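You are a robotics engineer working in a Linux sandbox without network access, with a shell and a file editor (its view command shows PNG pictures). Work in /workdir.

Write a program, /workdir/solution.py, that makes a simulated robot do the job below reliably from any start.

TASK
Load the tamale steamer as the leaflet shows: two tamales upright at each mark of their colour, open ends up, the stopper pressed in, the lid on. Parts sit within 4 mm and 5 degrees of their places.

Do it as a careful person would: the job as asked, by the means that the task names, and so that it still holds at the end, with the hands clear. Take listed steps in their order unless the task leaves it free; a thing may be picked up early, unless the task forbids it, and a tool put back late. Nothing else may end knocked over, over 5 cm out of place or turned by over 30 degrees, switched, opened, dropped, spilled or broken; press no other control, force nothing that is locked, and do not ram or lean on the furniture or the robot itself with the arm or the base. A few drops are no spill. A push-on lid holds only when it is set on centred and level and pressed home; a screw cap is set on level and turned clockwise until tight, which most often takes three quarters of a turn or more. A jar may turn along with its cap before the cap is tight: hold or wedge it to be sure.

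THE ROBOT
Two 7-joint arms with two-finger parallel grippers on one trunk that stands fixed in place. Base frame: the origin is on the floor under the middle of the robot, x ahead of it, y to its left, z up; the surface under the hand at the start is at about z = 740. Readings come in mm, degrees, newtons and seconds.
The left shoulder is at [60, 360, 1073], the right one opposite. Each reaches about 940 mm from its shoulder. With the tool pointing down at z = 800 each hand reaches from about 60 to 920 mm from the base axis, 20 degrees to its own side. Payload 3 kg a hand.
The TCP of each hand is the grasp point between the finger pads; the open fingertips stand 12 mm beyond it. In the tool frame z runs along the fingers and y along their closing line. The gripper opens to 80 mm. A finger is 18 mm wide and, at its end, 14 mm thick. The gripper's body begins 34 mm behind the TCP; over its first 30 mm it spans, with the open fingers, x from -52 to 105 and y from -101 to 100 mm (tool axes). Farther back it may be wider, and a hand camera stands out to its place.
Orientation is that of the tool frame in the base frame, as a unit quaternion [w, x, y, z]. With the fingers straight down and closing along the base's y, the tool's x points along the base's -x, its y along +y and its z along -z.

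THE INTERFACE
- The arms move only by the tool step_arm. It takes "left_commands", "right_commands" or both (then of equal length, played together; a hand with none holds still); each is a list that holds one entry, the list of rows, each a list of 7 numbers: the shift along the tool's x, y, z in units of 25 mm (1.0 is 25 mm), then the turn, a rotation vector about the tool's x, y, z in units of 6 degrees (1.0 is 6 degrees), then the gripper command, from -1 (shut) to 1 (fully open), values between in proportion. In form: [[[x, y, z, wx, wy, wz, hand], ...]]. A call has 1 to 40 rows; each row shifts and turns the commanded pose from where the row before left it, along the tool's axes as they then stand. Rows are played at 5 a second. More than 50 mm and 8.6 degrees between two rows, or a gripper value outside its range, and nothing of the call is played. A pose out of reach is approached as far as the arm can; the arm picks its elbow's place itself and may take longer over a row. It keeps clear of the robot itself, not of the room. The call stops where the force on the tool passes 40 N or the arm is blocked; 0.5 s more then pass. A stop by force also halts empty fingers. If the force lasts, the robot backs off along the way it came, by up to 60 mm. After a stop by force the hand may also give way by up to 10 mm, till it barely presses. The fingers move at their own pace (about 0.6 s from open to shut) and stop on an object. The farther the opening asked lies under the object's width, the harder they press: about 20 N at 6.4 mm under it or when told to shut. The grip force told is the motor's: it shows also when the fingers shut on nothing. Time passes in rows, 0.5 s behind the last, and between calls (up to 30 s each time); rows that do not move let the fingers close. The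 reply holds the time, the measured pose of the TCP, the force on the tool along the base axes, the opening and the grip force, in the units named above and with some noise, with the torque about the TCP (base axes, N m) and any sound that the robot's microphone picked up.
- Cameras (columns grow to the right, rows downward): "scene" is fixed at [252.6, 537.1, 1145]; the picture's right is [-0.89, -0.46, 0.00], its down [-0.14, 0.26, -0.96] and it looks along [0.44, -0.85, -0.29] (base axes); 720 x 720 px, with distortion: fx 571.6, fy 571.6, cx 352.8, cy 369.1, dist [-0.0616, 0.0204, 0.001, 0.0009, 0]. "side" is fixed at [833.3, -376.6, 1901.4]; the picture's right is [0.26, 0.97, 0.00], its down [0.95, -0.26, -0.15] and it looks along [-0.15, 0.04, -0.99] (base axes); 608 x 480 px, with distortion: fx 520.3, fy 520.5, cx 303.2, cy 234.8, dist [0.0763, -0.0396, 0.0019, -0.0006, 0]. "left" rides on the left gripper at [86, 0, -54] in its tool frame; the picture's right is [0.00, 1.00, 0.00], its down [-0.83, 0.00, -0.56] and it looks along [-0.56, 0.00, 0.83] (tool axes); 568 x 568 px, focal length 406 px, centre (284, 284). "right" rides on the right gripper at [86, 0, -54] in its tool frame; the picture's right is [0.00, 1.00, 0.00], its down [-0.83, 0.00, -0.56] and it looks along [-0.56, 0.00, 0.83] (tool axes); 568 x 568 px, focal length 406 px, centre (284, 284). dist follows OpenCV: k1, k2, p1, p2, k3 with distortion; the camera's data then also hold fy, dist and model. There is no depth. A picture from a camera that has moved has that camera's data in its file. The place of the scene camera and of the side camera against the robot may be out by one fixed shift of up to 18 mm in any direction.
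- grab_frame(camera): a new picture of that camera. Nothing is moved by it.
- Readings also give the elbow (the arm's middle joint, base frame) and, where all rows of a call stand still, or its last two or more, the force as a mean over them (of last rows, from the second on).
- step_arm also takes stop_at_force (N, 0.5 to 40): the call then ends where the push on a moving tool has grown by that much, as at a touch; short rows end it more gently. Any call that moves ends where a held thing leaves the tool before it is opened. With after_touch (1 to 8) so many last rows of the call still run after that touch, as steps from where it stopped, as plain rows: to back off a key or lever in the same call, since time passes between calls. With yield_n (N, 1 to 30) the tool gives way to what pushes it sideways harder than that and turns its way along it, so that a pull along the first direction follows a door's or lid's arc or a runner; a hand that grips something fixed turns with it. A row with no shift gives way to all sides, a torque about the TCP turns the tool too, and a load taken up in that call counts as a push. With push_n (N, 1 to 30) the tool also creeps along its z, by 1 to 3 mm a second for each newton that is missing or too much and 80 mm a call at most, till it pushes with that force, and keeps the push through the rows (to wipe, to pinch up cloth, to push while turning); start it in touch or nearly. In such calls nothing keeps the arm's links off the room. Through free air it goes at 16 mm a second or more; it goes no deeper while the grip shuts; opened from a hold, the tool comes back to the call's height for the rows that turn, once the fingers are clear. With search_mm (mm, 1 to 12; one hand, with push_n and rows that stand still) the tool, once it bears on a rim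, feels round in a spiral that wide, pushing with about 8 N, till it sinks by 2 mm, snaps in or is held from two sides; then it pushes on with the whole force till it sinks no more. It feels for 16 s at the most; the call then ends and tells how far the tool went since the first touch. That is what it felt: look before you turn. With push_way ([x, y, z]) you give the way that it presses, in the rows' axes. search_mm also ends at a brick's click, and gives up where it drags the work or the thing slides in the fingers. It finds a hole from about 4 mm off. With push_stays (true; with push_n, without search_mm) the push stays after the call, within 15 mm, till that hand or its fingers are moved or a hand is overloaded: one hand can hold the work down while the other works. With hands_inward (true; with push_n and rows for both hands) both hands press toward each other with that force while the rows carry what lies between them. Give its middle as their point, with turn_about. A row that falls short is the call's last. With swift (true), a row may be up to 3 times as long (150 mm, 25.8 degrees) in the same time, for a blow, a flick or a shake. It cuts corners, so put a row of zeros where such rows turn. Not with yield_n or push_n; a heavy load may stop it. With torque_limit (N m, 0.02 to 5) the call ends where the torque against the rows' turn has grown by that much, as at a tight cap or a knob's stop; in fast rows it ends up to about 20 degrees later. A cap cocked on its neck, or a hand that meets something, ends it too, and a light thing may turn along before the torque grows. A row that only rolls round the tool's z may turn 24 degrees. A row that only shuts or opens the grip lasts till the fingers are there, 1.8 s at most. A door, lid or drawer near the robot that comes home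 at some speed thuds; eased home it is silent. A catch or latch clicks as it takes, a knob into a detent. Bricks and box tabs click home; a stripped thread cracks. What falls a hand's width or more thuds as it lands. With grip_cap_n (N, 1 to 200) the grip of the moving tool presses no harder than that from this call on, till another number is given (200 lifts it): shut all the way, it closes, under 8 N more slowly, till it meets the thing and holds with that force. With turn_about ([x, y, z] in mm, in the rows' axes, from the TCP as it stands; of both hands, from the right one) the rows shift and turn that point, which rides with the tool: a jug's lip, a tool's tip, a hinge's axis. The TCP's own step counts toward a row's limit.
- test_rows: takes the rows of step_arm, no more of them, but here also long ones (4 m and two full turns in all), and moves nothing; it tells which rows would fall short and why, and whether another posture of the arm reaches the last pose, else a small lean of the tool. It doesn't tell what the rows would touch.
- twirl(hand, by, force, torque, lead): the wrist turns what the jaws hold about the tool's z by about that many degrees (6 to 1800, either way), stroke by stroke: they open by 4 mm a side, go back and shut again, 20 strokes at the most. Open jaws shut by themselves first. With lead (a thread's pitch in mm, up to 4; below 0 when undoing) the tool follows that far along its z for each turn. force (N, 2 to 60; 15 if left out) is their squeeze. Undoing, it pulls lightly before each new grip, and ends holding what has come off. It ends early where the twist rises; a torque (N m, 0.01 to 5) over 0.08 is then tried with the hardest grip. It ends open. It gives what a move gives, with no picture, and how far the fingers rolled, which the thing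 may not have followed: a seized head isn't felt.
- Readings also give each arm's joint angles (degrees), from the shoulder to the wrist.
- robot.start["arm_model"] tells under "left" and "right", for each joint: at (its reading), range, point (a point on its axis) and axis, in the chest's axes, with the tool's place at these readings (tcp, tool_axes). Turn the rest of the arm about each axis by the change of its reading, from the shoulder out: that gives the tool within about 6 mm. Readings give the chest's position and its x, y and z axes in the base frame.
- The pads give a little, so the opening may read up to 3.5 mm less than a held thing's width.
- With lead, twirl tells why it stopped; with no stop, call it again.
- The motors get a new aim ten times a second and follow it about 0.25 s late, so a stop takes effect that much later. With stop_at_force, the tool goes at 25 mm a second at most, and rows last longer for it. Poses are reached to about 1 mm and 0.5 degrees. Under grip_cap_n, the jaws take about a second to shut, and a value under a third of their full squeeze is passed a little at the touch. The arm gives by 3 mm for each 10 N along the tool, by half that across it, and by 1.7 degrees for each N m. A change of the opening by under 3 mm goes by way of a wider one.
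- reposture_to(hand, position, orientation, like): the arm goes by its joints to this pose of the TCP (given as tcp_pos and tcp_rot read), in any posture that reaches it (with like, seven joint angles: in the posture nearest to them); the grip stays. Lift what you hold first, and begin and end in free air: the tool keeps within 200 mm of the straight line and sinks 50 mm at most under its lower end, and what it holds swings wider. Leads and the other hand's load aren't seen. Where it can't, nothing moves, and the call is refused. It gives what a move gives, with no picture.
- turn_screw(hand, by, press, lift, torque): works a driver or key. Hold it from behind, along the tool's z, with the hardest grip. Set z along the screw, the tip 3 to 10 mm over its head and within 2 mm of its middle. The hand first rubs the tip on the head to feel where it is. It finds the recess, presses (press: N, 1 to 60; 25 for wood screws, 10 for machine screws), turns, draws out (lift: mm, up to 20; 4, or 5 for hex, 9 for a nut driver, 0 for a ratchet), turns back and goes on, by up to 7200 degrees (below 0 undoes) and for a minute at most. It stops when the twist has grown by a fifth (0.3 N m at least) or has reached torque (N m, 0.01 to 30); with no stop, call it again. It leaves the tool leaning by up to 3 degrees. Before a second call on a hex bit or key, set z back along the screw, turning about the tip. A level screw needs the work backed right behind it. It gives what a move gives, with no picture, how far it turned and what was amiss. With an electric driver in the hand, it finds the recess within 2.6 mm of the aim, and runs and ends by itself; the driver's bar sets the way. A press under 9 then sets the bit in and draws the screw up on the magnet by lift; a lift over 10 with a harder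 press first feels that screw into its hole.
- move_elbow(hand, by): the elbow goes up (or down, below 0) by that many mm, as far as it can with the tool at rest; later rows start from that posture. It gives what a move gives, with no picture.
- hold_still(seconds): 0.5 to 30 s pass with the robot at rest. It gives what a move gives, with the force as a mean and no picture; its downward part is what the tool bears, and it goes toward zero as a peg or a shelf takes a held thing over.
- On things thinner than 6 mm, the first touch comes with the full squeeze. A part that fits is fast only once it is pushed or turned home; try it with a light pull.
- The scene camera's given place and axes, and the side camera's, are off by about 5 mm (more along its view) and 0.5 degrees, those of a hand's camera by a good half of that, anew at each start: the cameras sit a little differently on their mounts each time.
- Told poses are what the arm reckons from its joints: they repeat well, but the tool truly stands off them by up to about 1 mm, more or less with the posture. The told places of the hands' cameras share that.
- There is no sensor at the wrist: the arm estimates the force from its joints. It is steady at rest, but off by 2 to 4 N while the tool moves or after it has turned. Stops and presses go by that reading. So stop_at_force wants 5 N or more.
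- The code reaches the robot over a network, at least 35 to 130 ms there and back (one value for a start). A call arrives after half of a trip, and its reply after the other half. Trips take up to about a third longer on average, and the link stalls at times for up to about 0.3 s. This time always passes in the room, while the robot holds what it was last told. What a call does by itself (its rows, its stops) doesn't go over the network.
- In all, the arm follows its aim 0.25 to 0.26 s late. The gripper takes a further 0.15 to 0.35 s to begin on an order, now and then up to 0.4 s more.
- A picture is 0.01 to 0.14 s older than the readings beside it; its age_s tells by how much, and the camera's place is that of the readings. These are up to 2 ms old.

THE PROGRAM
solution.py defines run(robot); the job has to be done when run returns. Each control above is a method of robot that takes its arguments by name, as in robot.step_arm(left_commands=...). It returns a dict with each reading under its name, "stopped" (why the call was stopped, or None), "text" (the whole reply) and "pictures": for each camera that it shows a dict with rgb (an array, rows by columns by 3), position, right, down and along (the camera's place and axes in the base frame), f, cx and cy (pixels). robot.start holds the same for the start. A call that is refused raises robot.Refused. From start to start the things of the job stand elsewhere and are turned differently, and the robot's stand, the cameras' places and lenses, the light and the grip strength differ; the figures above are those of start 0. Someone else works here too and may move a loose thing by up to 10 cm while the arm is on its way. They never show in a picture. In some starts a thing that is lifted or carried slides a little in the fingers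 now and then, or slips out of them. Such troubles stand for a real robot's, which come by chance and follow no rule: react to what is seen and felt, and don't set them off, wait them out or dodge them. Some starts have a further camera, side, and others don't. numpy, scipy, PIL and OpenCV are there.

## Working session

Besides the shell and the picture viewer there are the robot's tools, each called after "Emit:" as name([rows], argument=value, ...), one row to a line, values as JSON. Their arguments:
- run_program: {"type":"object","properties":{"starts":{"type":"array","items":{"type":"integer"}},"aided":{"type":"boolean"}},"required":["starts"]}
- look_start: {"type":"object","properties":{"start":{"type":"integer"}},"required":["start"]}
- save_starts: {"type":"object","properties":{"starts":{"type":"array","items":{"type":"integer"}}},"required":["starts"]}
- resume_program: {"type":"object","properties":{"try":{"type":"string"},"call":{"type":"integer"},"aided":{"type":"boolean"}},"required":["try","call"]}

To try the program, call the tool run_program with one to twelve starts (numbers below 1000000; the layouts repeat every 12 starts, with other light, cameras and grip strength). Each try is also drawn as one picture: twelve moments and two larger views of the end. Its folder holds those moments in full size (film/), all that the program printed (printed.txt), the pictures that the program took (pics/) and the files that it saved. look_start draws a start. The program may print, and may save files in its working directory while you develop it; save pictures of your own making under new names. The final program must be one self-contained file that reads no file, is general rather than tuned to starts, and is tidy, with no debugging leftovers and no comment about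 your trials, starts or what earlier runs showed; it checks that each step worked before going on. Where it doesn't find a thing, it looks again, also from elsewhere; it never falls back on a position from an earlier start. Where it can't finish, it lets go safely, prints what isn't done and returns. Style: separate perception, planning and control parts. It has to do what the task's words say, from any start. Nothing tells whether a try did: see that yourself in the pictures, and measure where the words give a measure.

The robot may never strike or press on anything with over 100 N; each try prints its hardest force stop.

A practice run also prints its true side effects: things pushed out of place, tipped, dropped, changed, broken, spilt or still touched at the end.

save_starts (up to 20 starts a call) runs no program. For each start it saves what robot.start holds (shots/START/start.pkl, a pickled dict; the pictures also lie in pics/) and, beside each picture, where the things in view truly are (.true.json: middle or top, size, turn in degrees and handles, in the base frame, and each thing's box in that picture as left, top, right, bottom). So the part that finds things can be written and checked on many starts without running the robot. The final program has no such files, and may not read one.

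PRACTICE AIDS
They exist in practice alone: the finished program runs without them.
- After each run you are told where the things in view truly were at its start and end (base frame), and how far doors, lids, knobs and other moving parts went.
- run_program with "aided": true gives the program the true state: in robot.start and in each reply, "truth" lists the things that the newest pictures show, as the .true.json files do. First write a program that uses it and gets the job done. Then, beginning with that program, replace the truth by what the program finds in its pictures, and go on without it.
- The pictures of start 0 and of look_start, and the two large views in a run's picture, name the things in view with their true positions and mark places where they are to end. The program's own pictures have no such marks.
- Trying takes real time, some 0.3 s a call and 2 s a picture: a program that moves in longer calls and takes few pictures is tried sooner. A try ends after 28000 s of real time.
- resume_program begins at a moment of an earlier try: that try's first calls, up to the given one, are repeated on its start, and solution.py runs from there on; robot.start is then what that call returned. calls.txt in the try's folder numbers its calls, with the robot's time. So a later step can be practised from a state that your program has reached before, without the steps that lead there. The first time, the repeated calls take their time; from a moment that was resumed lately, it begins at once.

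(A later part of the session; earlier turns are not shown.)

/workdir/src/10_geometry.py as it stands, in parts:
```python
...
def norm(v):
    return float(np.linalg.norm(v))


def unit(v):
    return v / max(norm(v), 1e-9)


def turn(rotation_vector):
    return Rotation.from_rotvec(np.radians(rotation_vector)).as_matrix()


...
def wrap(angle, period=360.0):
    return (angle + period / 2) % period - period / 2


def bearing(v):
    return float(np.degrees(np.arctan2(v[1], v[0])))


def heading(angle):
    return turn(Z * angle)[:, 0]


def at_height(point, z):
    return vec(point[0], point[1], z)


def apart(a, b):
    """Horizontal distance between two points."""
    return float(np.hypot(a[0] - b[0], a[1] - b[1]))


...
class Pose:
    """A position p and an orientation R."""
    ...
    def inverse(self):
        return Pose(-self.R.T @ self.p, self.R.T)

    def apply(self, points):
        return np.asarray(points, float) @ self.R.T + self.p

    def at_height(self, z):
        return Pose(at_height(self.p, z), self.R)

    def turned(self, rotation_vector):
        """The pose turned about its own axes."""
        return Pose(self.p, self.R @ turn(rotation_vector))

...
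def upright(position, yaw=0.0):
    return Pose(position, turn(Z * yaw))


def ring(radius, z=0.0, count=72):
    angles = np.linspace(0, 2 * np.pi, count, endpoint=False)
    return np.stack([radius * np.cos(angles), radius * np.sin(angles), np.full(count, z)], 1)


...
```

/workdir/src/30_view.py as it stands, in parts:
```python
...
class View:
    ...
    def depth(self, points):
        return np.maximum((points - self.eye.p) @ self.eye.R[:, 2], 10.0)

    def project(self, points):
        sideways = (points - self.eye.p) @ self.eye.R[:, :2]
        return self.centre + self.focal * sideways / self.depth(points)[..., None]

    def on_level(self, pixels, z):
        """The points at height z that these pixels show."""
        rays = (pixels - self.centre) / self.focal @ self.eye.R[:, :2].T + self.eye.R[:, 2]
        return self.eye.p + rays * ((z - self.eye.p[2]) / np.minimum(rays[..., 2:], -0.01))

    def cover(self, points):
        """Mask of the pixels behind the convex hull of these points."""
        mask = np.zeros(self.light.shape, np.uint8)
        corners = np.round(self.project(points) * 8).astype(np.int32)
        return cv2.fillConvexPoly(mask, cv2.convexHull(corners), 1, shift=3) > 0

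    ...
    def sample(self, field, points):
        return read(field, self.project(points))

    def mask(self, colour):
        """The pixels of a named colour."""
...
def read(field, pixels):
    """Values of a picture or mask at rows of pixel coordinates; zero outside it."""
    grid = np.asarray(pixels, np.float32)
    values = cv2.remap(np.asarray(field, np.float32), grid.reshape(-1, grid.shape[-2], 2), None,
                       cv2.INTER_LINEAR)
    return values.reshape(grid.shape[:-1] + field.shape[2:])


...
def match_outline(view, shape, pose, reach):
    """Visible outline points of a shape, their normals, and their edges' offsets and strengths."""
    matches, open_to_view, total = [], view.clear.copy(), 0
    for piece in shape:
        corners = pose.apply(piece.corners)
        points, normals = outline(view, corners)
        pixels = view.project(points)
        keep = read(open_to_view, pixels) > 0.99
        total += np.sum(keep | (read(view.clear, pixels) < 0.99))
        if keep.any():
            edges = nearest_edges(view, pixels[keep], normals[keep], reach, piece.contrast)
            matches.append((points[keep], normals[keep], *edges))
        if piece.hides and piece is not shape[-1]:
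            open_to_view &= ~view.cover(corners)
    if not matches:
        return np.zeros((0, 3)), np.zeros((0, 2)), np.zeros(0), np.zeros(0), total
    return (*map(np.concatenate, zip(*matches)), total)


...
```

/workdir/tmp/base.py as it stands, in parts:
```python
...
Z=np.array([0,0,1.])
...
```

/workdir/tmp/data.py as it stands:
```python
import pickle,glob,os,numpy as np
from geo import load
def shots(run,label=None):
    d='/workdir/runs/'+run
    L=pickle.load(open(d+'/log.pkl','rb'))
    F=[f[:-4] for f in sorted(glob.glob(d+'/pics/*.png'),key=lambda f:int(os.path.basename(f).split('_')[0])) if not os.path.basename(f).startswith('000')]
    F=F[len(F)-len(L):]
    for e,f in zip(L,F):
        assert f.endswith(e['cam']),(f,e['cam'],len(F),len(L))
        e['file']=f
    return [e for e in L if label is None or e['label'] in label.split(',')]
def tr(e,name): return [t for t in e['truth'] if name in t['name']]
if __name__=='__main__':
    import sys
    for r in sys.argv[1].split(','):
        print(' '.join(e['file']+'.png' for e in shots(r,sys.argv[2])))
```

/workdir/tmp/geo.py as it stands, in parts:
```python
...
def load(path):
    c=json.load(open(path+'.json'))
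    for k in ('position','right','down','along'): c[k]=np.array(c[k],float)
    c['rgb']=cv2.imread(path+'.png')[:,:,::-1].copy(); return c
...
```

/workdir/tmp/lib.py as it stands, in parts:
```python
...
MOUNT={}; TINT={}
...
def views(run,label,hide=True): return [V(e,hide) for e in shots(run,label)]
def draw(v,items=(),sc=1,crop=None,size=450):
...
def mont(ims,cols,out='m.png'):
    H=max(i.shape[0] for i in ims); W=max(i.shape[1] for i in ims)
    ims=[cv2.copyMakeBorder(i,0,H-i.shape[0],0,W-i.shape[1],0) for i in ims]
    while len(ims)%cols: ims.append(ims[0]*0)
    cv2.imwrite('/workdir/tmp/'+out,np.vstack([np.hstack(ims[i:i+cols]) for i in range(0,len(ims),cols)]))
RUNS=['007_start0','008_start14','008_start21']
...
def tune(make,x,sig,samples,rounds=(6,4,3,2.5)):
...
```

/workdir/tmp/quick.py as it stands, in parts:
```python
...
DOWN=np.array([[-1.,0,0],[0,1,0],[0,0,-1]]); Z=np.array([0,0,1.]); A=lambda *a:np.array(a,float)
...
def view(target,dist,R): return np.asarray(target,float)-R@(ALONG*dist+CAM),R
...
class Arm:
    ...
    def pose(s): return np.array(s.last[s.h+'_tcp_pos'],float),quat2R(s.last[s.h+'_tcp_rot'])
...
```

View /workdir/tmp/m.png

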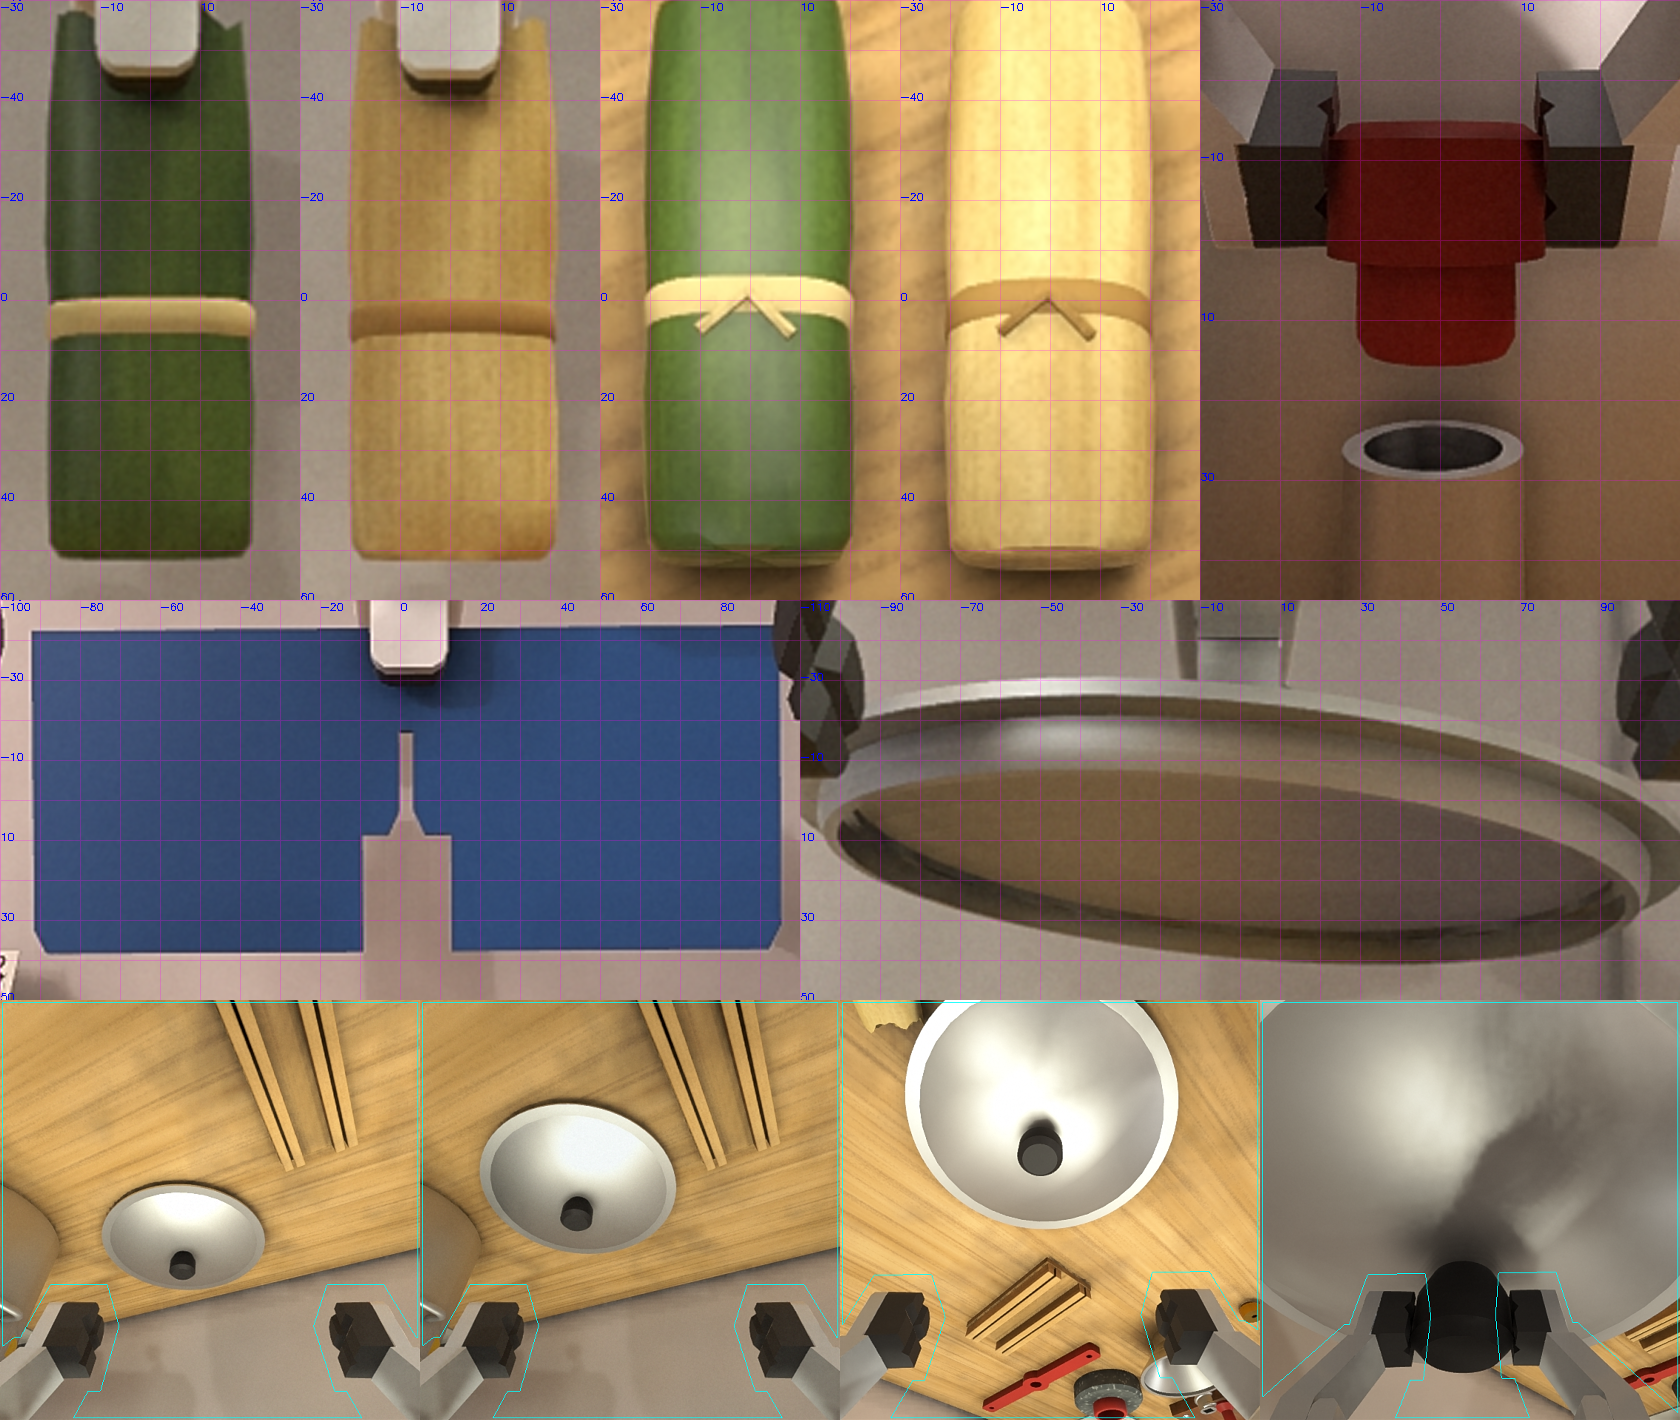

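```bash
cd /workdir/tmp && python3 - <<'EOF'
s=open('../src/30_view.py').read()
s=s.replace('''        pixels = view.project(points)
        keep = read(open_to_view, pixels) > 0.99
''','''        if piece.faces:
            outward = ((points - pose.p) @ pose.R * vec(1, 1, 0)) @ pose.R.T * piece.faces
            sight = view.eye.p - points
            slant = np.linalg.norm(outward, axis=1) * np.linalg.norm(sight, axis=1)
            facing = np.sum(outward * sight, axis=1) > 0.2 * slant
            points, normals = points[facing], normals[facing]
        if len(points) == 0:
            continue
        pixels = view.project(points)
        keep = read(open_to_view, pixels) > 0.99
''')
open('../src/30_view.py','w').write(s)
EOF
cat > ../src/20_parts.py <<'EOF'
Piece = namedtuple("Piece", "corners contrast hides faces", defaults=(None, False, 0))
DARKER, BRIGHTER, REDDER, GREYER = -X, X, Y, Z
PAD = np.array([[7.0, -0.4, 9.8], [7.7, 9.7, 9.4], [8.9, 9.2, -5.5], [-9.0, 8.1, -6.5],
                [-9.2, 0.0, -6.1], [-8.5, 0.0, 10.4]])
FINGER_HULLS = [box((-10, 9), (-0.7, 15), (-7, 10.5)),
                np.vstack([box((-10, 10), (7, 15), (-5,)), box((-12, 12), (13, 30), (-36,))])]
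def on_both_fingers(corners, gap):
    return [(corners + Y * gap / 2) * vec(1, side, 1) for side in (-1, 1)]
def lathe(*profile):
    return np.vstack([ring(radius, z) for radius, z in profile])
def oval(half_width, half_depth, z, e=.75):
    circle = ring(1.0, count=36)
    return np.sign(circle) * abs(circle) ** e * vec(half_width, half_depth, 0) + Z * z
EOF
cat > a.py <<'EOF'
from lib import *
P=MOUNT['pot']; ims=[]; xy=vec(2,2,0,0,0,0); xyw=vec(2,2,0,0,0,2)
def T(v,name,key=None):
    t=tr(v.e,name); t=min(t,key=key or (lambda t:apart(t['centre'],v.hand.p))); return t
def show(make,x,S,idx):
    for i in idx: ims.append(draw(S[i][0][0],[(make(x,0),S[i][1])],crop=1,size=360))
def pot(x,v):
    m=np.array([heading(a)*96.8+Z*z for a in np.linspace(-x[0],x[0],2) for z in x[1:3]])
    return [Piece(ring(97.2,160),DARKER),Piece(ring(x[3],160),None)]+[Piece(m@turn(Z*a).T,-GREYER,faces=-1) for a in (45,135,225,315)]+[Piece(ring(x[4],x[6])-X*x[7],DARKER),Piece(ring(x[5],x[6])-X*x[7],GREYER)]
S=[[views(r,'potrough,cal')+views(r,'stopper_own,stopper_pre,stopper_hover'),upright(P[r]+Z*740),xyw] for r in RUNS]
x=tune(pot,[10,133,151,102.5,10.3,14,51,126],2,S,(8,6,4,2.5)); show(pot,x,S,[0]); print([(s[1].p,round(s[1].yaw,2)) for s in S])
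def stopper(x,v): return [Piece(lathe((x[0],x[1]),(x[0],x[2])),REDDER,True),Piece(lathe((x[3],0),(x[4],3),(x[4],14)),REDDER)]
S=[[views(r,'stopper_pre,stopper_hover')[::-1],upright(at_height(T(views(r,'stopper_pre')[0],'stopper')['centre'],740+P[r][2])),xy] for r in RUNS]
S+=[[[v],upright(T(v,'stopper')['centre']-Z*14),vec(.5,1,1,0,0,0)] for r in RUNS for v in views(r,'stopper_own')]
x=tune(stopper,[13.3,13,28,8,9.8],1,S); show(stopper,x,S,[2,5])
def rack(x,v): return [Piece(lathe((x[1],x[3]),(x[1],x[2]-1.5),(x[1]-1.5,x[2])),DARKER,True),Piece(ring(x[0],x[3]),GREYER)]
S=[[[v],upright(at_height(T(v,'rack')['centre'],740+P[r][2])),xy] for r in RUNS for v in views(r,'rack_hover')+views(r,'survey')[2:]+views(r,'rack_own')[:1]]
x=tune(rack,[85.5,7.5,58,32],1,S); show(rack,x,S,[6,8]); print([(s[1].p-T(s[0][0],'rack')['centre'])[:2] for s in S])
def foot(x,v): return [Piece(lathe((85.5,x[1]),(85.5,32)),None,True),Piece(lathe((x[0],0),(x[0],30)))]
S=[[[v],upright(T(v,'rack')['centre']-Z*29),vec(2,1,2,1,1,0)] for r in RUNS for v in views(r,'rack_insp')]
x=tune(foot,[79,30],1,S); show(foot,x,S,[2])
def lid(x,v): return [Piece(lathe((x[2],x[3]),(x[4],x[5]),(x[6],52)),DARKER,True),Piece(ring(x[0],x[1]),GREYER),Piece(ring(x[7],x[1]),None)]
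S=[[[v],upright(at_height(T(v,'lid')['centre'],740+P[r][2]*(v.e['cam']=='right'))),vec(1,1,0,0,0,0)] for r in RUNS for v in views(r,'lid_hover,lid_far,narrow_rack,wide_rack') if tr(v.e,'lid')]
x=tune(lid,[102.5,12,14,30,16,40,13,92],2,S,(8,6,4,2.5)); show(lid,x,S,[5,6])
def tam(x,v):
    o=lambda a,b,z:oval(a,b,z,x[0]/10)
    return [Piece(o(20.4,15.4,x[8]),faces=1),Piece(o(20.4,15.4,x[9]),faces=1),Piece(np.vstack([o(x[1]-x[3],x[2]-x[3],-52),o(x[1]-.3,x[2]-.3,-49),o(x[1],x[2],-35),o(x[1],x[2],15),o(x[1]-x[4],x[2]-x[4],35),o(x[5],x[6],x[7])]))]
r=RUNS[0]; S=[]
for v in views(r,'tam_lying'): t=T(v,'tamale'); S.append([[v],Pose(at_height(t['centre'],756.3),turn(Z*t['yaw'])@turn(-90*X)),xyw])
W=views(r,'tam_stand'); O=[v for v in views(r,'tam_own') if v.hand.p[2]<850]
for i in range(6): t=T(W[2*i],'tamale'); S.append([W[2*i:2*i+2],upright(at_height(t['centre'],793),t['yaw']),xyw]); S.append([[O[i]],upright(at_height(t['centre'],793),t['yaw']),vec(.5,.5,0,0,0,1)])
x=tune(tam,[7.5,20.5,15.3,2,.5,18.7,14,50,-7.5,-.5],1,S); show(tam,x,S,[0,4,7,15,8,16,18])
print([(s[1].p-T(s[0][0],'tamale')['centre'])[:2].round(1).tolist()+[round(wrap(s[1].yaw-T(s[0][0],'tamale')['yaw']),1)] for s in S])
mont(ims,5)
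EOF
python3 a.py
```

```text
tuned [11.87, 136.19, 153.44, 103.91, 10.32, 13.69, 50.12, 125.96] med 0.19
[(array([ 765.37, -289.49,  741.21]), -0.02), (array([ 764.77, -239.66,  739.23]), 0.18), (array([ 764.82, -240.39,  739.96]), -0.03)]
tuned [13.27, 12.29, 27.7, 8.88, 9.85] med 0.29
tuned [86.78, 7.9, 57.88, 31.95] med 0.17
[array([0.53, 1.06]), array([0.86, 0.6 ]), array([0.82, 0.8 ]), array([ 0.02, -0.43]), array([-0.47, -0.26]), array([0.51, 0.5 ]), array([-0.31, -0.57]), array([-0.7 , -0.59]), array([-0.15, -0.05])]
tuned [80.19, 29.75] med 0.28
tuned [103.85, 11.93, 13.55, 28.59, 16.13, 40.33, 14.12, 93.59] med 0.14
tuned [6.78, 20.32, 15.76, 2.72, 0.25, 18.73, 14.33, 50.06, -8.99, -2.22] med 0.44
[[0.6, 0.1, -0.2], [-0.1, 0.7, -0.4], [0.6, -0.1, -0.1], [0.3, -0.0, 0.0], [0.1, -0.2, -0.3], [0.8, 0.1, -0.0], [0.5, -0.2, 0.0], [0.3, 0.5, 0.2], [0.4, 0.7, -0.1], [0.4, 0.7, 0.1], [0.5, 0.5, -0.2], [0.7, 0.4, -0.5], [0.5, 0.1, -0.2], [0.7, 0.8, 0.3], [0.8, 0.7, -0.1], [0.3, 0.2, 0.4], [1.1, 1.1, 0.1], [0.1, 0.1, 0.6], [0.7, 0.7, 0.0]]
```

View /workdir/tmp/m.png

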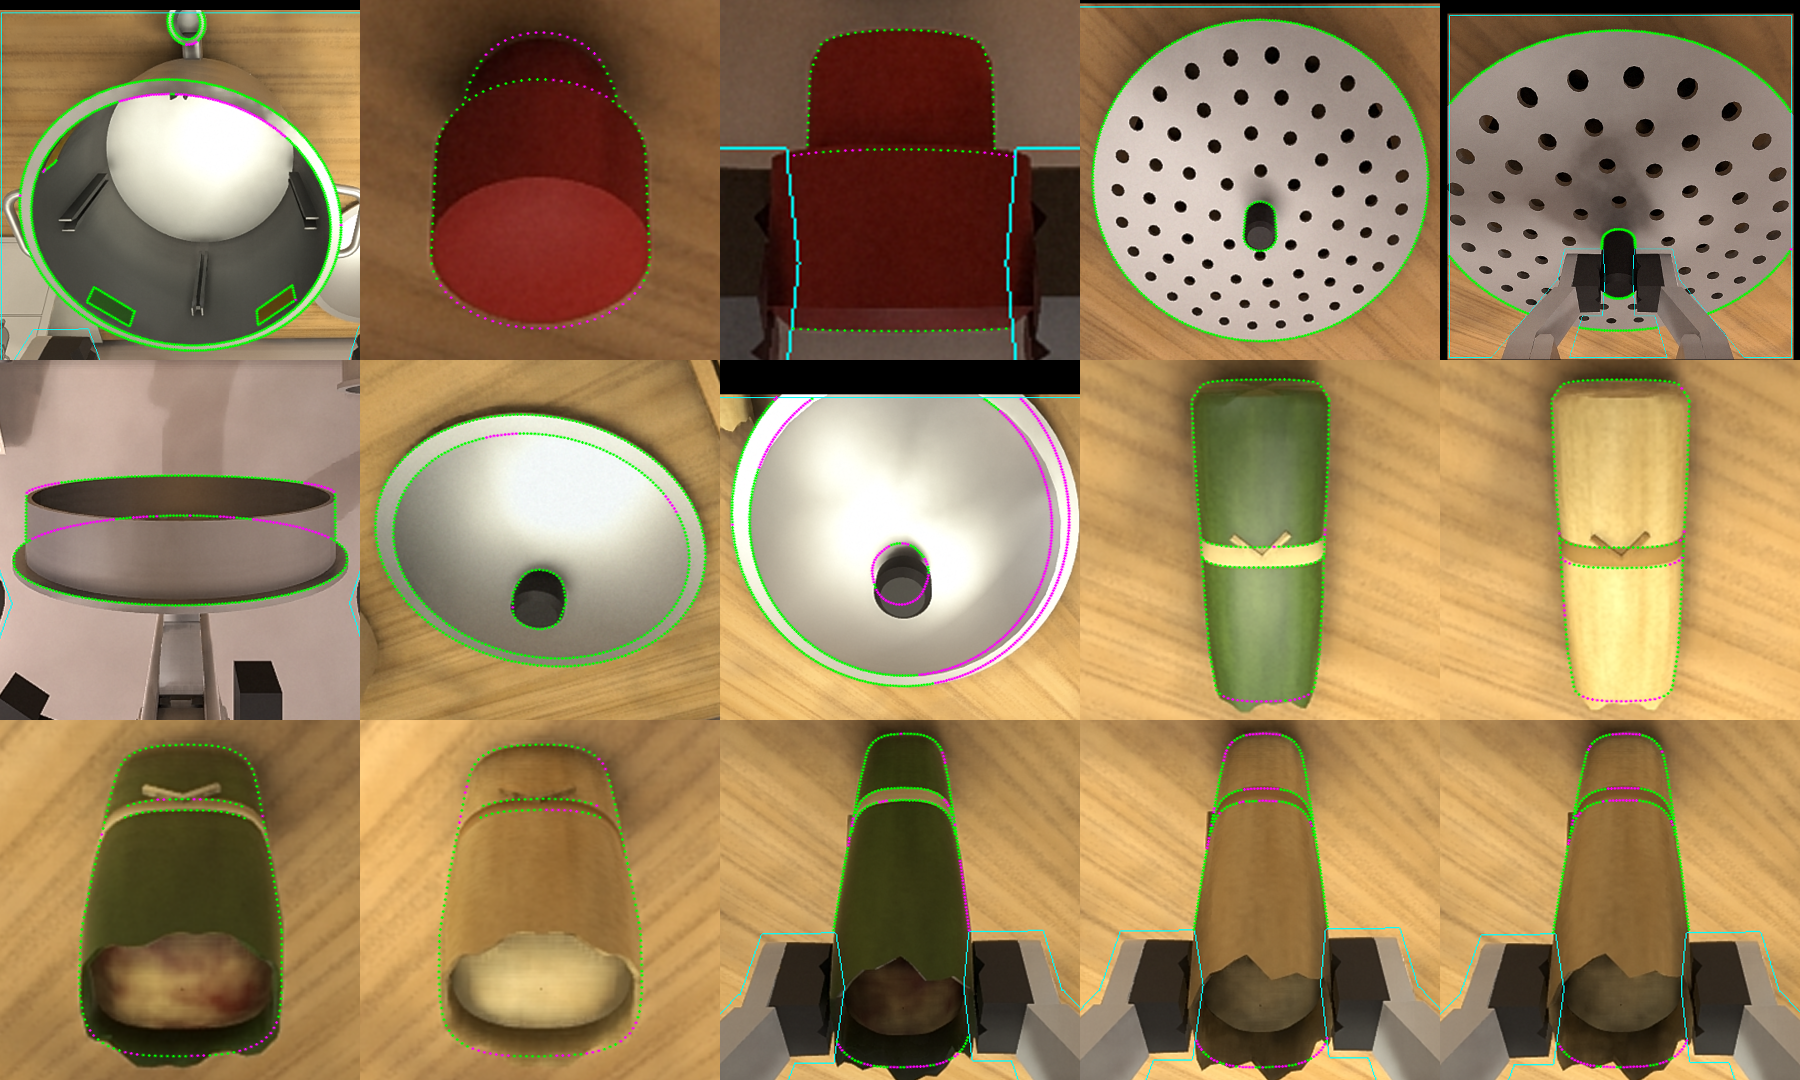

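```bash
cd /workdir/tmp && cat > a.py <<'EOF'
from lib import *
P=MOUNT['pot']; ims=[]; xy=vec(2,2,0,0,0,0); xyw=vec(2,2,0,0,0,2)
def T(v,name,key=None):
    t=tr(v.e,name); t=min(t,key=key or (lambda t:norm(t['centre']-v.hand.p))); return t
def tam(x,v):
    o=lambda a,b,z:oval(a,b,z,x[0]/10)
    return [Piece(o(x[10],x[11],x[8]),faces=1),Piece(o(x[10],x[11],x[9]),faces=1),Piece(np.vstack([o(x[1]-x[3],x[2]-x[3],-52),o(x[1]-.3,x[2]-.3,-49),o(x[1],x[2],-35),o(x[1],x[2],15),o(x[1]-x[4],x[2]-x[4],35),o(x[5],x[6],x[7])]))]
def fill(x,v): return [Piece(oval(x[0],x[1],x[2],x[3]/10),C)]
r=RUNS[0]; W=views(r,'tam_stand'); O=[v for v in views(r,'tam_own') if v.hand.p[2]<850]; L=views(r,'tam_lying'); I=views(r,'tam_insp'); PT=views(r,'pot_tam,tam_done')[-2:]
for k,idx in enumerate(([0,1,2,3],[4,5])):
    S=[]; C=[REDDER,BRIGHTER][k]
    for i in idx:
        t=T(L[i],'tamale'); S.append([[L[i]],Pose(at_height(t['centre'],756.5),turn(Z*t['yaw'])@turn(-90*X)),xyw])
        t=T(W[2*i],'tamale'); S.append([W[2*i:2*i+2]+[O[i]],upright(at_height(t['centre'],793),t['yaw']),xyw])
    S.append([[I[k]],upright(T(I[k],'tamale')['centre']),vec(2,.5,2,0,2,0)])
    x=tune(tam,[6.8, 20.3, 15.7, 2.7, 0.25, 18.7, 14.3, 50, -9, -2.2,20.4,15.4],1,S,(4,3,2.5,2.5))
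    F=[[s[0][:2],s[1],np.zeros(6)] for s in S[1:-1:2]]+[[PT,upright(vec(*t['centre'])+vec(.3,.5,1),t['yaw']),vec(.5,.5,0,0,0,0)] for t in tr(PT[0].e,['banana','corn husk'][k]) if t['centre'][2]>800]
    y=tune(fill,[17,12,42,8],2,F)
    ims+=[draw(S[1][0][2],[(tam(x,0),S[1][1])],crop=1,size=300),draw(F[0][0][1],[(fill(y,0),F[0][1])],crop=1,size=300),draw(PT[0],[(fill(y,0),f[1]) for f in F[-2:]],crop=1,size=300)]
mont(ims,6)
EOF
python3 a.py; python3 -c "
import pickle;S=pickle.load(open('/workdir/shots/0/start.pkl','rb'));print(S['arm_model']['right'],[k for k in S])"
```

```text
tuned [6.49, 20.27, 15.84, 2.68, 0.25, 18.7, 14.31, 49.95, -9.28, -2.34, 20.1, 15.43] med 0.35
tuned [17.26, 12.0, 45.42, 7.51] med 0.99
tuned [7.96, 20.43, 15.78, 2.63, 0.23, 18.7, 14.41, 50.18, -9.16, -2.68, 20.09, 15.51] med 0.28
tuned [15.38, 11.86, 44.27, 7.42] med 1.18
{'at': [1.21, -49.44, -15.73, 163.64, -13.1, 65.28, -3.63], 'range': [[-164.0, 164.0], [-99.0, 99.0], [-164.0, 164.0], [6.0, 174.0], [-164.0, 164.0], [-33.0, 179.0], [-209.0, 119.0]], 'point': [[60.0, -360.0, 0.0], [60.0, -360.0, 0.0], [-180.0, -365.1, 205.5], [-127.9, -386.3, 265.8], [252.6, -429.1, 178.3], [252.6, -429.1, 178.3], [340.4, -434.6, 71.3]], 'axis': [[0.0, 0.0, 1.0], [-0.0211, 0.9998, 0.0], [-0.7596, -0.016, 0.6503], [0.156, 0.9661, 0.206], [0.9067, -0.0573, -0.418], [0.0631, 0.998, 0.0001], [0.0002, 0.0001, -1.0]], 'slides': [False, False, False, False, False, False, False], 'tcp': [340.4, -434.6, -28.7], 'tool_axes': [[-1.0, -0.0003, -0.0002], [-0.0003, 1.0, 0.0001], [0.0002, 0.0001, -1.0]]} ['stopped', 'text', 't', 'left_tcp_pos', 'left_tcp_rot', 'left_ft_force', 'left_wrist_torque', 'left_finger_gap', 'left_finger_force', 'left_joint angles', 'left_elbow', 'right_tcp_pos', 'right_tcp_rot', 'right_ft_force',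 'right_wrist_torque', 'right_finger_gap', 'right_finger_force', 'right_joint angles', 'right_elbow', 'chest position', 'chest axes', 'pictures', 'arm_model']
```

View /workdir/tmp/m.png

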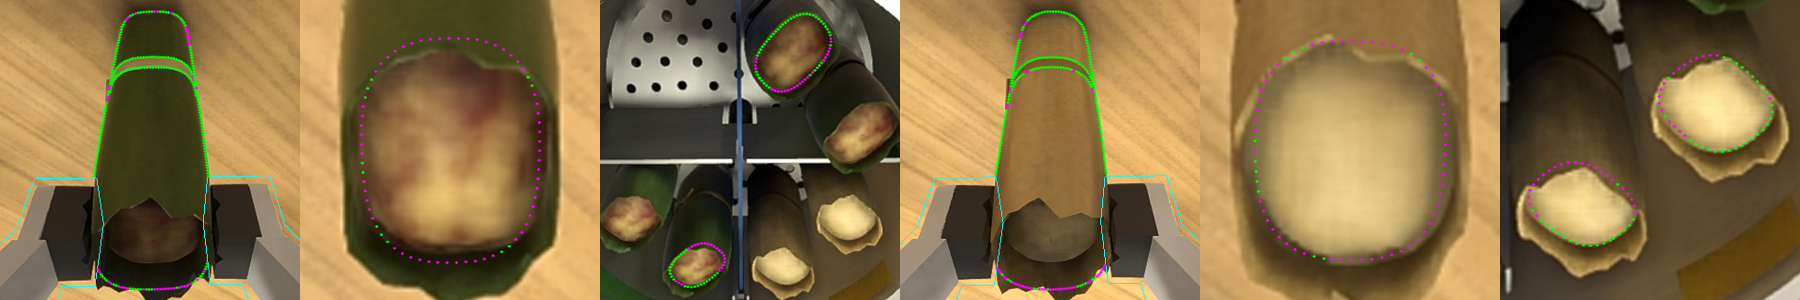

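```bash
cd /workdir/src && cat > 20_parts.py <<'EOF'
# ======================================================================================
# Dimensions of the hands and of the steamer's parts
# ======================================================================================

# A Piece is a convex body whose silhouette shows as an edge. contrast: how its inside differs
# from its surroundings; hides: it covers the pieces after it; faces: it lies on the outside (1)
# or the inside (-1) of a wall round the part's z axis.
Piece = namedtuple("Piece", "corners contrast hides faces", defaults=(None, False, 0))
# A Solid is a box or an upright cylinder that the hands must keep clear of.
Solid = namedtuple("Solid", "centre half round", defaults=(False,))
Part = namedtuple("Part", "name kind colour shape solids")
DARKER, BRIGHTER, REDDER, BLUER = -X, X, Y, Z

TABLE = 740.0
PAD = np.array([[7.0, -0.4, 9.8], [7.7, 9.7, 9.4], [8.9, 9.2, -5.5], [-9.0, 8.1, -6.5],
                [-9.2, 0.0, -6.1], [-8.5, 0.0, 10.4]])
FINGER_HULLS = [box((-10, 9), (-0.7, 15), (-7, 10.5)),
                np.vstack([box((-10, 10), (7, 15), (-5,)), box((-12, 12), (13, 30), (-36,))])]
FINGER = np.vstack([box((-8, 8), (0, 13.5), (12, 2, -6)), box((-10, 10), (24,), (-20,))])
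PALM = np.vstack([box((-20, 20), np.linspace(-102, 102, 13), (-37,)),
                  box((-30, 30), np.linspace(-104, 104, 13), (-65, -100)),
                  box((-52,), (-18, 0, 18), (-42, -80)),
                  box((75, 102), (-20, 0, 20), (-46,)), box((114,), (-20, 0, 20), (-64,))])


def on_both_fingers(corners, gap):
    return [(corners + Y * gap / 2) * vec(1, side, 1) for side in (-1, 1)]


def lathe(*profile):
    return np.vstack([ring(radius, z) for radius, z in profile])


def cylinder(radius, bottom, top, x=0.0):
    return Solid(vec(x, 0, (bottom + top) / 2), vec(radius, radius, (top - bottom) / 2), True)


def make_tamale(name, colour, roundness, band):
    """Origin in the middle, x across the broad side, z toward the open end."""
    def oval(width, depth, z):
        circle = ring(1.0, count=36)
        return np.sign(circle) * abs(circle) ** roundness * vec(width, depth, 0) + Z * z

    husk = np.vstack([oval(17.7, 13.1, -52), oval(20.0, 15.5, -49), oval(20.3, 15.8, -35),
                      oval(20.3, 15.8, 15), oval(20.1, 15.5, 35), oval(18.7, 14.3, 50)])
    shape = [Piece(np.vstack([oval(20.1, 15.5, -9.2), oval(20.1, 15.5, -9.1)]), faces=1),
             Piece(oval(20.1, 15.5, -2.5), faces=1), Piece(husk)]
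    return Part(name, "tamale", colour, shape, [Solid(np.zeros(3), vec(20.5, 15.5, 52))])


def make_divider(name, colour, half_length):
    """Origin in the middle, x along the plate, z toward its top edge."""
    plate = np.vstack([box((-half_length, half_length), (-1, 1), (-34, 40)),
                       box((3 - half_length, half_length - 3), (-1, 1), (-40,))])
    shape = [Piece(box((-11, 11), (0,), (-41, -11)), hides=True), Piece(plate)]
    return Part(name, "divider", colour, shape, [Solid(np.zeros(3), vec(half_length, 1, 40))])


# The pot's origin is under the middle of its floor; its filler lies along -x.
POT_HEIGHT, POT_BORE, RACK_TOP, MARK_HEIGHT = 160.0, 97.2, 36.0, 145.0
FILLER_TOP = vec(-126, 0, 50)
DIAGONALS = (45, 135, 225, 315)
MARK = np.array([heading(angle) * 96.8 + Z * z for angle in (-11.9, 11.9) for z in (136.2, 153.4)])
POT_RIM = [Piece(ring(POT_BORE, POT_HEIGHT), DARKER), Piece(ring(103.9, POT_HEIGHT))]
POT_MARKS = [Piece(MARK @ turn(Z * angle).T, -BLUER, faces=-1) for angle in DIAGONALS]
POT_FILLER = [Piece(ring(10.3) + FILLER_TOP, DARKER), Piece(ring(13.7) + FILLER_TOP, BLUER)]
POT_FLOOR = [Piece(ring(97.4, 4), BRIGHTER)]

POT = Part("pot", "pot", "steel", POT_RIM + POT_MARKS,
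           [cylinder(104, 0, POT_HEIGHT), cylinder(14, 0, 66, FILLER_TOP[0]),
            Solid(Z * 140, vec(32, 131, 6))])
STOPPER = Part("stopper", "stopper", "red",
               [Piece(lathe((13.3, -1.7), (13.3, 13.7)), REDDER, True),
                Piece(lathe((8.9, -14), (9.85, -11), (9.85, 0)), REDDER)],
               [cylinder(13.3, -14, 14)])
# The origins of the rack and the lid are under their middles.
RACK = Part("rack", "disc", "steel",
            [Piece(lathe((7.9, 32), (7.9, 56.4), (6.4, 57.9)), DARKER, True),
             Piece(lathe((86.7, 30.5), (86.7, 32)))],
            [cylinder(87, 0, 32), cylinder(8, 32, 58)])
LID = Part("lid", "disc", "steel",
           [Piece(lathe((13.6, 28.6), (16.1, 40.3), (14.1, 52)), DARKER, True),
            Piece(ring(93.6, 12), faces=1), Piece(ring(103.9, 12))],
           [cylinder(104, 0, 14), cylinder(70, 14, 29), cylinder(16, 29, 52)])
WIDE_DIVIDER = make_divider("wide divider", None, 96.0)
NARROW_DIVIDER = make_divider("narrow divider", "blue", 92.5)
GREEN_TAMALE = make_tamale("banana leaf tamale", "green", 0.65, BRIGHTER)
CORN_TAMALE = make_tamale("corn husk tamale", "warm", 0.8, REDDER)
TAMALE_BAND = -5.8

# The dividers wait side by side in a holder, the tamales lie on a tray.
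HOLDER_LEVEL, HOLDER_SPACING, TRAY_FLOOR, TRAY_RIM = 48.0, 48.0, 4.0, 12.0
HOLDER = Part("holder", "fixture", None, [], [Solid(Z * 11, vec(80, 36, 11))])

# Where the leaflet puts the parts, in the pot's frame.
SEATS = {STOPPER.name: Pose(FILLER_TOP + Z * 1.8), RACK.name: Pose(Z * 4),
         WIDE_DIVIDER.name: upright(Z * (RACK_TOP + 40), 90),
         NARROW_DIVIDER.name: upright(Z * (RACK_TOP + 40), 0), LID.name: Pose(Z * 151)}
TAMALE_SEAT = vec(58.2, 22.2, RACK_TOP + 52)


EOF
cat > 40_find.py <<'EOF'
# ======================================================================================
# Perception: finding the parts
# ======================================================================================

CELL = 2.5
TABLE_GRID = np.stack(np.meshgrid(np.arange(230, 1080, CELL), np.arange(-980, 520, CELL), [0.0],
                                  indexing="ij"), -1)[:, :, 0]
ANY_POSE = vec(30, 30, 12, 15, 15, 30)


def plan_view(view, field, z):
    """A picture's field as seen straight from above on the level z."""
    points = TABLE_GRID + Z * z
    steep = np.linalg.norm(points - view.eye.p, axis=2) < 2.6 * (view.eye.p[2] - z)
    return view.sample(field * view.clear, points) * steep


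def template(radius, inner, outer):
    """Kernel giving a field's mean over one region less its mean over another."""
    x, y = np.mgrid[-radius:radius + 1:CELL, -radius:radius + 1:CELL]
    inside = inner(x, y)
    around = outer(x, y) & ~inside
    return (inside / inside.sum() - around / around.sum()).astype(np.float32)


def disc_template(radius, margin):
    return template(CELL * np.ceil((radius + margin) / CELL), lambda x, y: np.hypot(x, y) < radius,
                    lambda x, y: np.hypot(x, y) < radius + margin)


def bar_template(half_length, half_width, yaw, margin=8):
    def within(extra):
        c, s, _ = heading(yaw)
        return lambda x, y: ((abs(c * x + s * y) < half_length + extra)
                             & (abs(c * y - s * x) < half_width + extra))

    radius = CELL * np.ceil(np.hypot(half_length + margin, half_width + margin) / CELL)
    return template(radius, within(0), within(margin))


def peaks(view, field, z, kernels, least, count, spacing=30):
    """Places on the level z where a kernel answers best, each with that kernel's index."""
    plan = plan_view(view, field, z)
    answers = np.array([cv2.filter2D(plan, -1, kernel) for kernel in kernels])
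    best, places = answers.max(0), []
    while len(places) < count and best.max() > least:
        i, j = np.unravel_index(best.argmax(), best.shape)
        places.append((TABLE_GRID[i, j] + Z * z, answers[:, i, j].argmax()))
        best[np.linalg.norm(TABLE_GRID - TABLE_GRID[i, j], axis=2) < spacing] = -np.inf
    return places


def blobs(mask, least_area):
    contours = cv2.findContours(mask.astype(np.uint8), cv2.RETR_EXTERNAL, cv2.CHAIN_APPROX_NONE)[0]
    return [c[:, 0].astype(np.float32) for c in contours if cv2.contourArea(c) > least_area]


def lying(position, yaw, roll=0.0):
    """Pose with the part's z axis level and pointing along yaw."""
    return Pose(position, turn(Z * (yaw - 90)) @ turn(X * -90) @ turn(Z * roll))


def wall_colours(view, centre, angles):
    """Redness and blueness inside the pot's wall at the marks' height, and where it shows."""
    outward = np.array([heading(angle) for angle in angles])
    points = centre + outward * POT_BORE + Z * MARK_HEIGHT
    sight = points - view.eye.p
    shows = np.sum(sight * outward, 1) > 0.2 * np.linalg.norm(sight, axis=1)
    shows &= view.sample(view.clear, points) > 0.99
    return view.sample(view.redness, points), view.sample(view.blueness, points), shows


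def find_pot(view, last=None):
    """The pot's pose, from its rim, the marks in its wall and its filler."""
    if last is not None:
        found = fit([view], POT.shape, last, vec(10, 10, 0.5, 0, 0, 5), 14)
        if found.support > 0.6 and fit([view], POT_MARKS, found.pose, np.zeros(6), 0).support > 0.4:
            return found.pose
    rim = template(105, lambda x, y: abs(np.hypot(x, y) - 100.5) < 3.5,
                   lambda x, y: abs(np.hypot(x, y) - 92) < 4)
    for place, _ in peaks(view, view.light, TABLE + POT_HEIGHT, [rim], 0.2, 3):
        found = fit([view], POT_RIM, Pose(at_height(place, TABLE)), vec(10, 10, 1, 0, 0, 0), 8)
        if found.support < 0.55 or found.seen < 0.6:
            continue
        angles = np.arange(0, 360, 2.0)
        _, blueness, shows = wall_colours(view, found.pose.p, angles)
        phase = np.sum(shows * (blueness < 0.1) * np.exp(4j * np.radians(angles - 45)))
        options = [upright(found.pose.p, np.degrees(np.angle(phase)) / 4 + 90 * k) for k in range(4)]
        if last is None:
            guess = max(options, key=lambda pose: fit([view], POT_FILLER, pose, Z.repeat(2), 5).support)
        else:
            guess = min(options, key=lambda pose: abs(wrap(pose.yaw - last.yaw)))
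        return fit([view], POT.shape, guess, ON_SURFACE, 6).pose
    return None


def read_marks(views, pot):
    """The diagonals of the pot that bear green marks, and those that bear yellow ones."""
    samples = [wall_colours(view, pot.p, pot.yaw + vec(*DIAGONALS)) for view in views]
    redness, _, shows = np.array(samples).transpose(1, 0, 2)
    order = np.argsort((redness * shows).sum(0) / np.maximum(shows.sum(0), 1))
    return sorted(DIAGONALS[i] for i in order[:2]), sorted(DIAGONALS[i] for i in order[2:])


def find_tray(view):
    """The blue tray as an obstacle, with its pose."""
    for blob in blobs(view.mask("blue"), 4000):
        border = view.on_level(blob, TABLE + TRAY_RIM)[:, :2].astype(np.float32)
        centre, size, yaw = cv2.minAreaRect(border)
        if min(size) > 180:
            solid = Solid(Z * TRAY_RIM / 2, vec(*size, TRAY_RIM) / 2)
            return Part("tray", "fixture", "blue", [], [solid]), upright(at_height(centre, TABLE), yaw)
    return None


def guess_stopper(part, view):
    for blob in blobs(view.mask("red"), 60):
        pixel, radius = cv2.minEnclosingCircle(blob)
        centre = view.on_level(vec(*pixel), TABLE + 14)
        if 11 < radius * view.depth(centre) / view.focal < 26:
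            yield Pose(centre)
            yield Pose(centre, DOWN)
            yield from (lying(centre - Z * 0.7, yaw) for yaw in range(0, 360, 45))


def guess_disc(part, view):
    rim = part.shape[-1].corners[-1]
    kernel = disc_template(norm(rim[:2]), 14)
    for place, _ in peaks(view, view.mask("steel"), TABLE + rim[2], [kernel], 0.3, 3, 80):
        yield Pose(at_height(place, TABLE))


def guess_tamale(part, view):
    if part.colour == "green":
        field = view.mask("green")
    else:
        field = (0.4 + np.clip(-view.redness / 0.15, -0.2, 0.8)) * view.mask("warm")
    yaws = range(0, 180, 12)
    for place, index in peaks(view, field, TABLE + 18, [bar_template(52, 20, y) for y in yaws], 0.2, 7):
        yield lying(place, yaws[index])
        middle = view.on_level(view.project(place), TABLE + 52)
        yield from (upright(middle, yaw) for yaw in (0, 60, 120))
    for place, _ in peaks(view, field, TABLE + 97, [disc_template(15, 8)], 0.25, 2):
        yield from (upright(at_height(place, TABLE + 52), yaw) for yaw in (0, 60, 120))


def guess_divider(part, view):
    """Either divider is guessed from the top edge of the blue one, beside which the other stands."""
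    for blob in blobs(view.mask("blue"), 300):
        polygon = cv2.approxPolyDP(cv2.convexHull(blob), 2.5, True)[:, 0]
        corners = view.on_level(polygon, TABLE + HOLDER_LEVEL + 40)
        for start, end in zip(corners, np.roll(corners, 1, axis=0)):
            if abs(norm(end - start) - 185) < 25:
                blue = upright((start + end) / 2 - Z * 40, wrap(bearing(end - start), 180))
                for side in (0,) if part is NARROW_DIVIDER else (-1, 1):
                    yield blue + blue.R[:, 1] * side * HOLDER_SPACING


GUESSERS = {"stopper": guess_stopper, "disc": guess_disc, "tamale": guess_tamale,
            "divider": guess_divider}


def colour_share(view, corners, colour):
    """How much of a convex body's silhouette has this colour."""
    inside = view.cover(corners) & view.clear
    return view.mask(colour)[inside].mean() if inside.any() else 0.0


def band_contrast(view, pose):
    """How much redder a tamale is where its band should be than beside that place."""
    toward = unit(pose.inverse().apply(view.eye.p) * vec(1, 1, 0))
    arc = np.array([turn(Z * angle) @ toward for angle in range(-45, 46, 9)]) * vec(21, 16, 0)
    below, on, above = (np.median(view.sample(view.redness, pose.apply(arc + Z * (TAMALE_BAND + dz))))
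                        for dz in (-12, 0, 12))
    return on - max(below, above)


def confidence(part, views, found):
    """From 0 to 1: how well a fitted pose explains the pictures."""
    view, pose = views[0], found.pose
    score = found.support * min(1.0, found.seen / 0.75)
    if part.colour:
        score *= min(1.0, colour_share(view, pose.apply(part.shape[-1].corners), part.colour) / 0.6)
    if part.kind == "disc":
        score *= min(1.0, colour_share(view, pose.apply(part.shape[0].corners), "black") / 0.5)
    if part.kind == "tamale":
        score *= np.interp(band_contrast(view, pose), (0, 0.025), (0.6, 1))
    return float(score)


def refine(part, views, guess, reach_mm=7.0, spread=None):
    """Confidence and pose of a part near a guess, which tells how it rests."""
    if spread is None:
        spread = ON_SURFACE + 1.5 * np.eye(6)[2]
    reach = np.clip(reach_mm * views[0].focal / views[0].depth(guess.p), 4, 24)
    fits = [fit(views, part.shape, guess, spread, reach)]
    if part.kind == "tamale" and fits[0].support > 0.3:
        fits.append(fit(views, part.shape, fits[0].pose.turned(Y * 180), spread, reach / 2))
    return max(((confidence(part, views, f), f.pose) for f in fits), key=lambda pair: pair[0])


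def find_all(part, view, least=0.55):
    """Confidence and pose of each part of this kind in a picture, the surest first."""
    found = []
    for guess in GUESSERS[part.kind](part, view):
        pixel = view.project(guess.p[None])
        if not any(score > 0.75 and read(view.cover(pose.apply(part.shape[-1].corners)), pixel)[0]
                   for score, pose in found if part.kind == "tamale"):
            found.append(refine(part, [view], guess))
    distinct = []
    for score, pose in sorted(found, key=lambda pair: -pair[0]):
        beneath = view.on_level(view.project(pose.p), TABLE)
        if score > least and all(apart(beneath, other) > 30 for _, _, other in distinct):
            distinct.append((score, pose, beneath))
    return [(score, pose) for score, pose, _ in distinct]


EOF
cd ../tmp && cat > t_find.py <<'EOF'
from lib import *
import time
NAMES={STOPPER.name:'stopper',RACK.name:'steaming rack',LID.name:'lid',WIDE_DIVIDER.name:'wide',NARROW_DIVIDER.name:'narrow',GREEN_TAMALE.name:'banana',CORN_TAMALE.name:'corn husk'}
PARTS=[STOPPER,RACK,LID,WIDE_DIVIDER,NARROW_DIVIDER,GREEN_TAMALE,CORN_TAMALE]
def rep(v,parts,truth=None):
    o=[]
    for p in parts:
        t0=time.time(); F=find_all(p,v,.4); T=[t for t in truth or v.e['truth'] if NAMES[p.name] in t['name']]; s=[]
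        for sc,pose in F:
            d=min([apart(t['centre'],pose.p) for t in T]+[999]); s.append('%.2f:%s%s'%(sc,'%.1f'%d if d<20 else 'FALSE(%d,%d)'%tuple(pose.p[:2]),'' if pose.tilt<5 else 'v' if pose.tilt>170 else '>%d'%bearing(pose.R[:,2])))
        if s: o.append(p.name[:4]+' '+' '.join(s))
    return ' | '.join(o)
if __name__=='__main__':
  for run in RUNS:
    T0=[t for e in shots(run,'survey') for t in e['truth']]
    for v in views(run,'survey'):
        t=time.time(); p=find_pot(v); print(run,p and (p.p,round(p.yaw,1)),rep(v,PARTS,T0),round(time.time()-t,1))
    print(read_marks(views(run,'cal'),p),find_tray(views(run,'survey')[1])[0].solids)
    for l,ps in (('wide_rack',PARTS[2:5]),('stopper_hover',PARTS[:1]),('rack_hover',PARTS[1:3])):
        for v in views(run,l): print('  ',l,rep(v,ps))
  for v in views(RUNS[0],'tam_tray,tam_lying,tam_stand')[12:]: print(v.e['label'],rep(v,PARTS[5:]))
EOF
python3 t_find.py
```

```text
007_start0 None stop 0.69:FALSE(542,473)>90 0.67:FALSE(692,524)>-39 | rack 1.00:2.2 | corn 0.52:FALSE(759,429) 0.46:FALSE(781,287)>-179 0.40:FALSE(836,-144) 2.2
007_start0 None wide 0.48:FALSE(613,-548) 0.41:FALSE(554,-672) | narr 0.43:FALSE(530,-713) | bana 0.97:3.3>-16 0.96:2.5>-17 0.76:8.7>158 0.69:2.7>-20 0.56:6.7 0.43:FALSE(736,-622)>-22 | corn 0.93:1.2>-18 0.78:8.6>161 0.57:10.3v 0.54:3.3v 0.45:16.3>159 0.43:FALSE(642,-660) 2.3
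007_start0 None stop 1.00:0.2 | rack 0.98:2.1 | lid 0.98:1.4 | corn 0.46:FALSE(970,-186)>-2 2.8Traceback (most recent call last):
  File "/workdir/tmp/t_find.py", line 18, in <module>
    print(read_marks(views(run,'cal'),p),find_tray(views(run,'survey')[1])[0].solids)
          ~~~~~~~~~~^^^^^^^^^^^^^^^^^^^^
  File "/workdir/src/40_find.py", line 99, in read_marks
    samples = [wall_colours(view, pot.p, pot.yaw + vec(*DIAGONALS)) for view in views]
                                  ^^^^^
AttributeError: 'NoneType' object has no attribute 'p'
```

```bash
cd /workdir/tmp && cat > a.py <<'EOF'
from lib import *
W=views(RUNS[0],'survey'); v=W[2]
rim = template(105, lambda x, y: abs(np.hypot(x, y) - 100.5) < 3.5,lambda x, y: abs(np.hypot(x, y) - 92) < 4)
print(peaks(v,v.light,900,[rim],.2,3))
def cols(v):
    im=np.zeros((568,568,3),np.uint8)
    for n,c in dict(warm=(60,120,160),red=(0,0,255),green=(0,200,0),blue=(255,0,0),steel=(255,255,255),black=(90,90,90)).items(): im[v.mask(n)]=c
    return im
v1=W[1]
mont([cols(W[1]),cols(W[2]),draw(v1,[(p.shape,q) for p in (GREEN_TAMALE,CORN_TAMALE) for s,q in find_all(p,v1,.4)],crop=1,size=568)],3)
EOF
python3 a.py
```

```text
[(array([ 697.5, -325. ,  900. ]), np.int64(0)), (array([662.5,  90. , 900. ]), np.int64(0)), (array([697.5,   7.5, 900. ]), np.int64(0))]
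```

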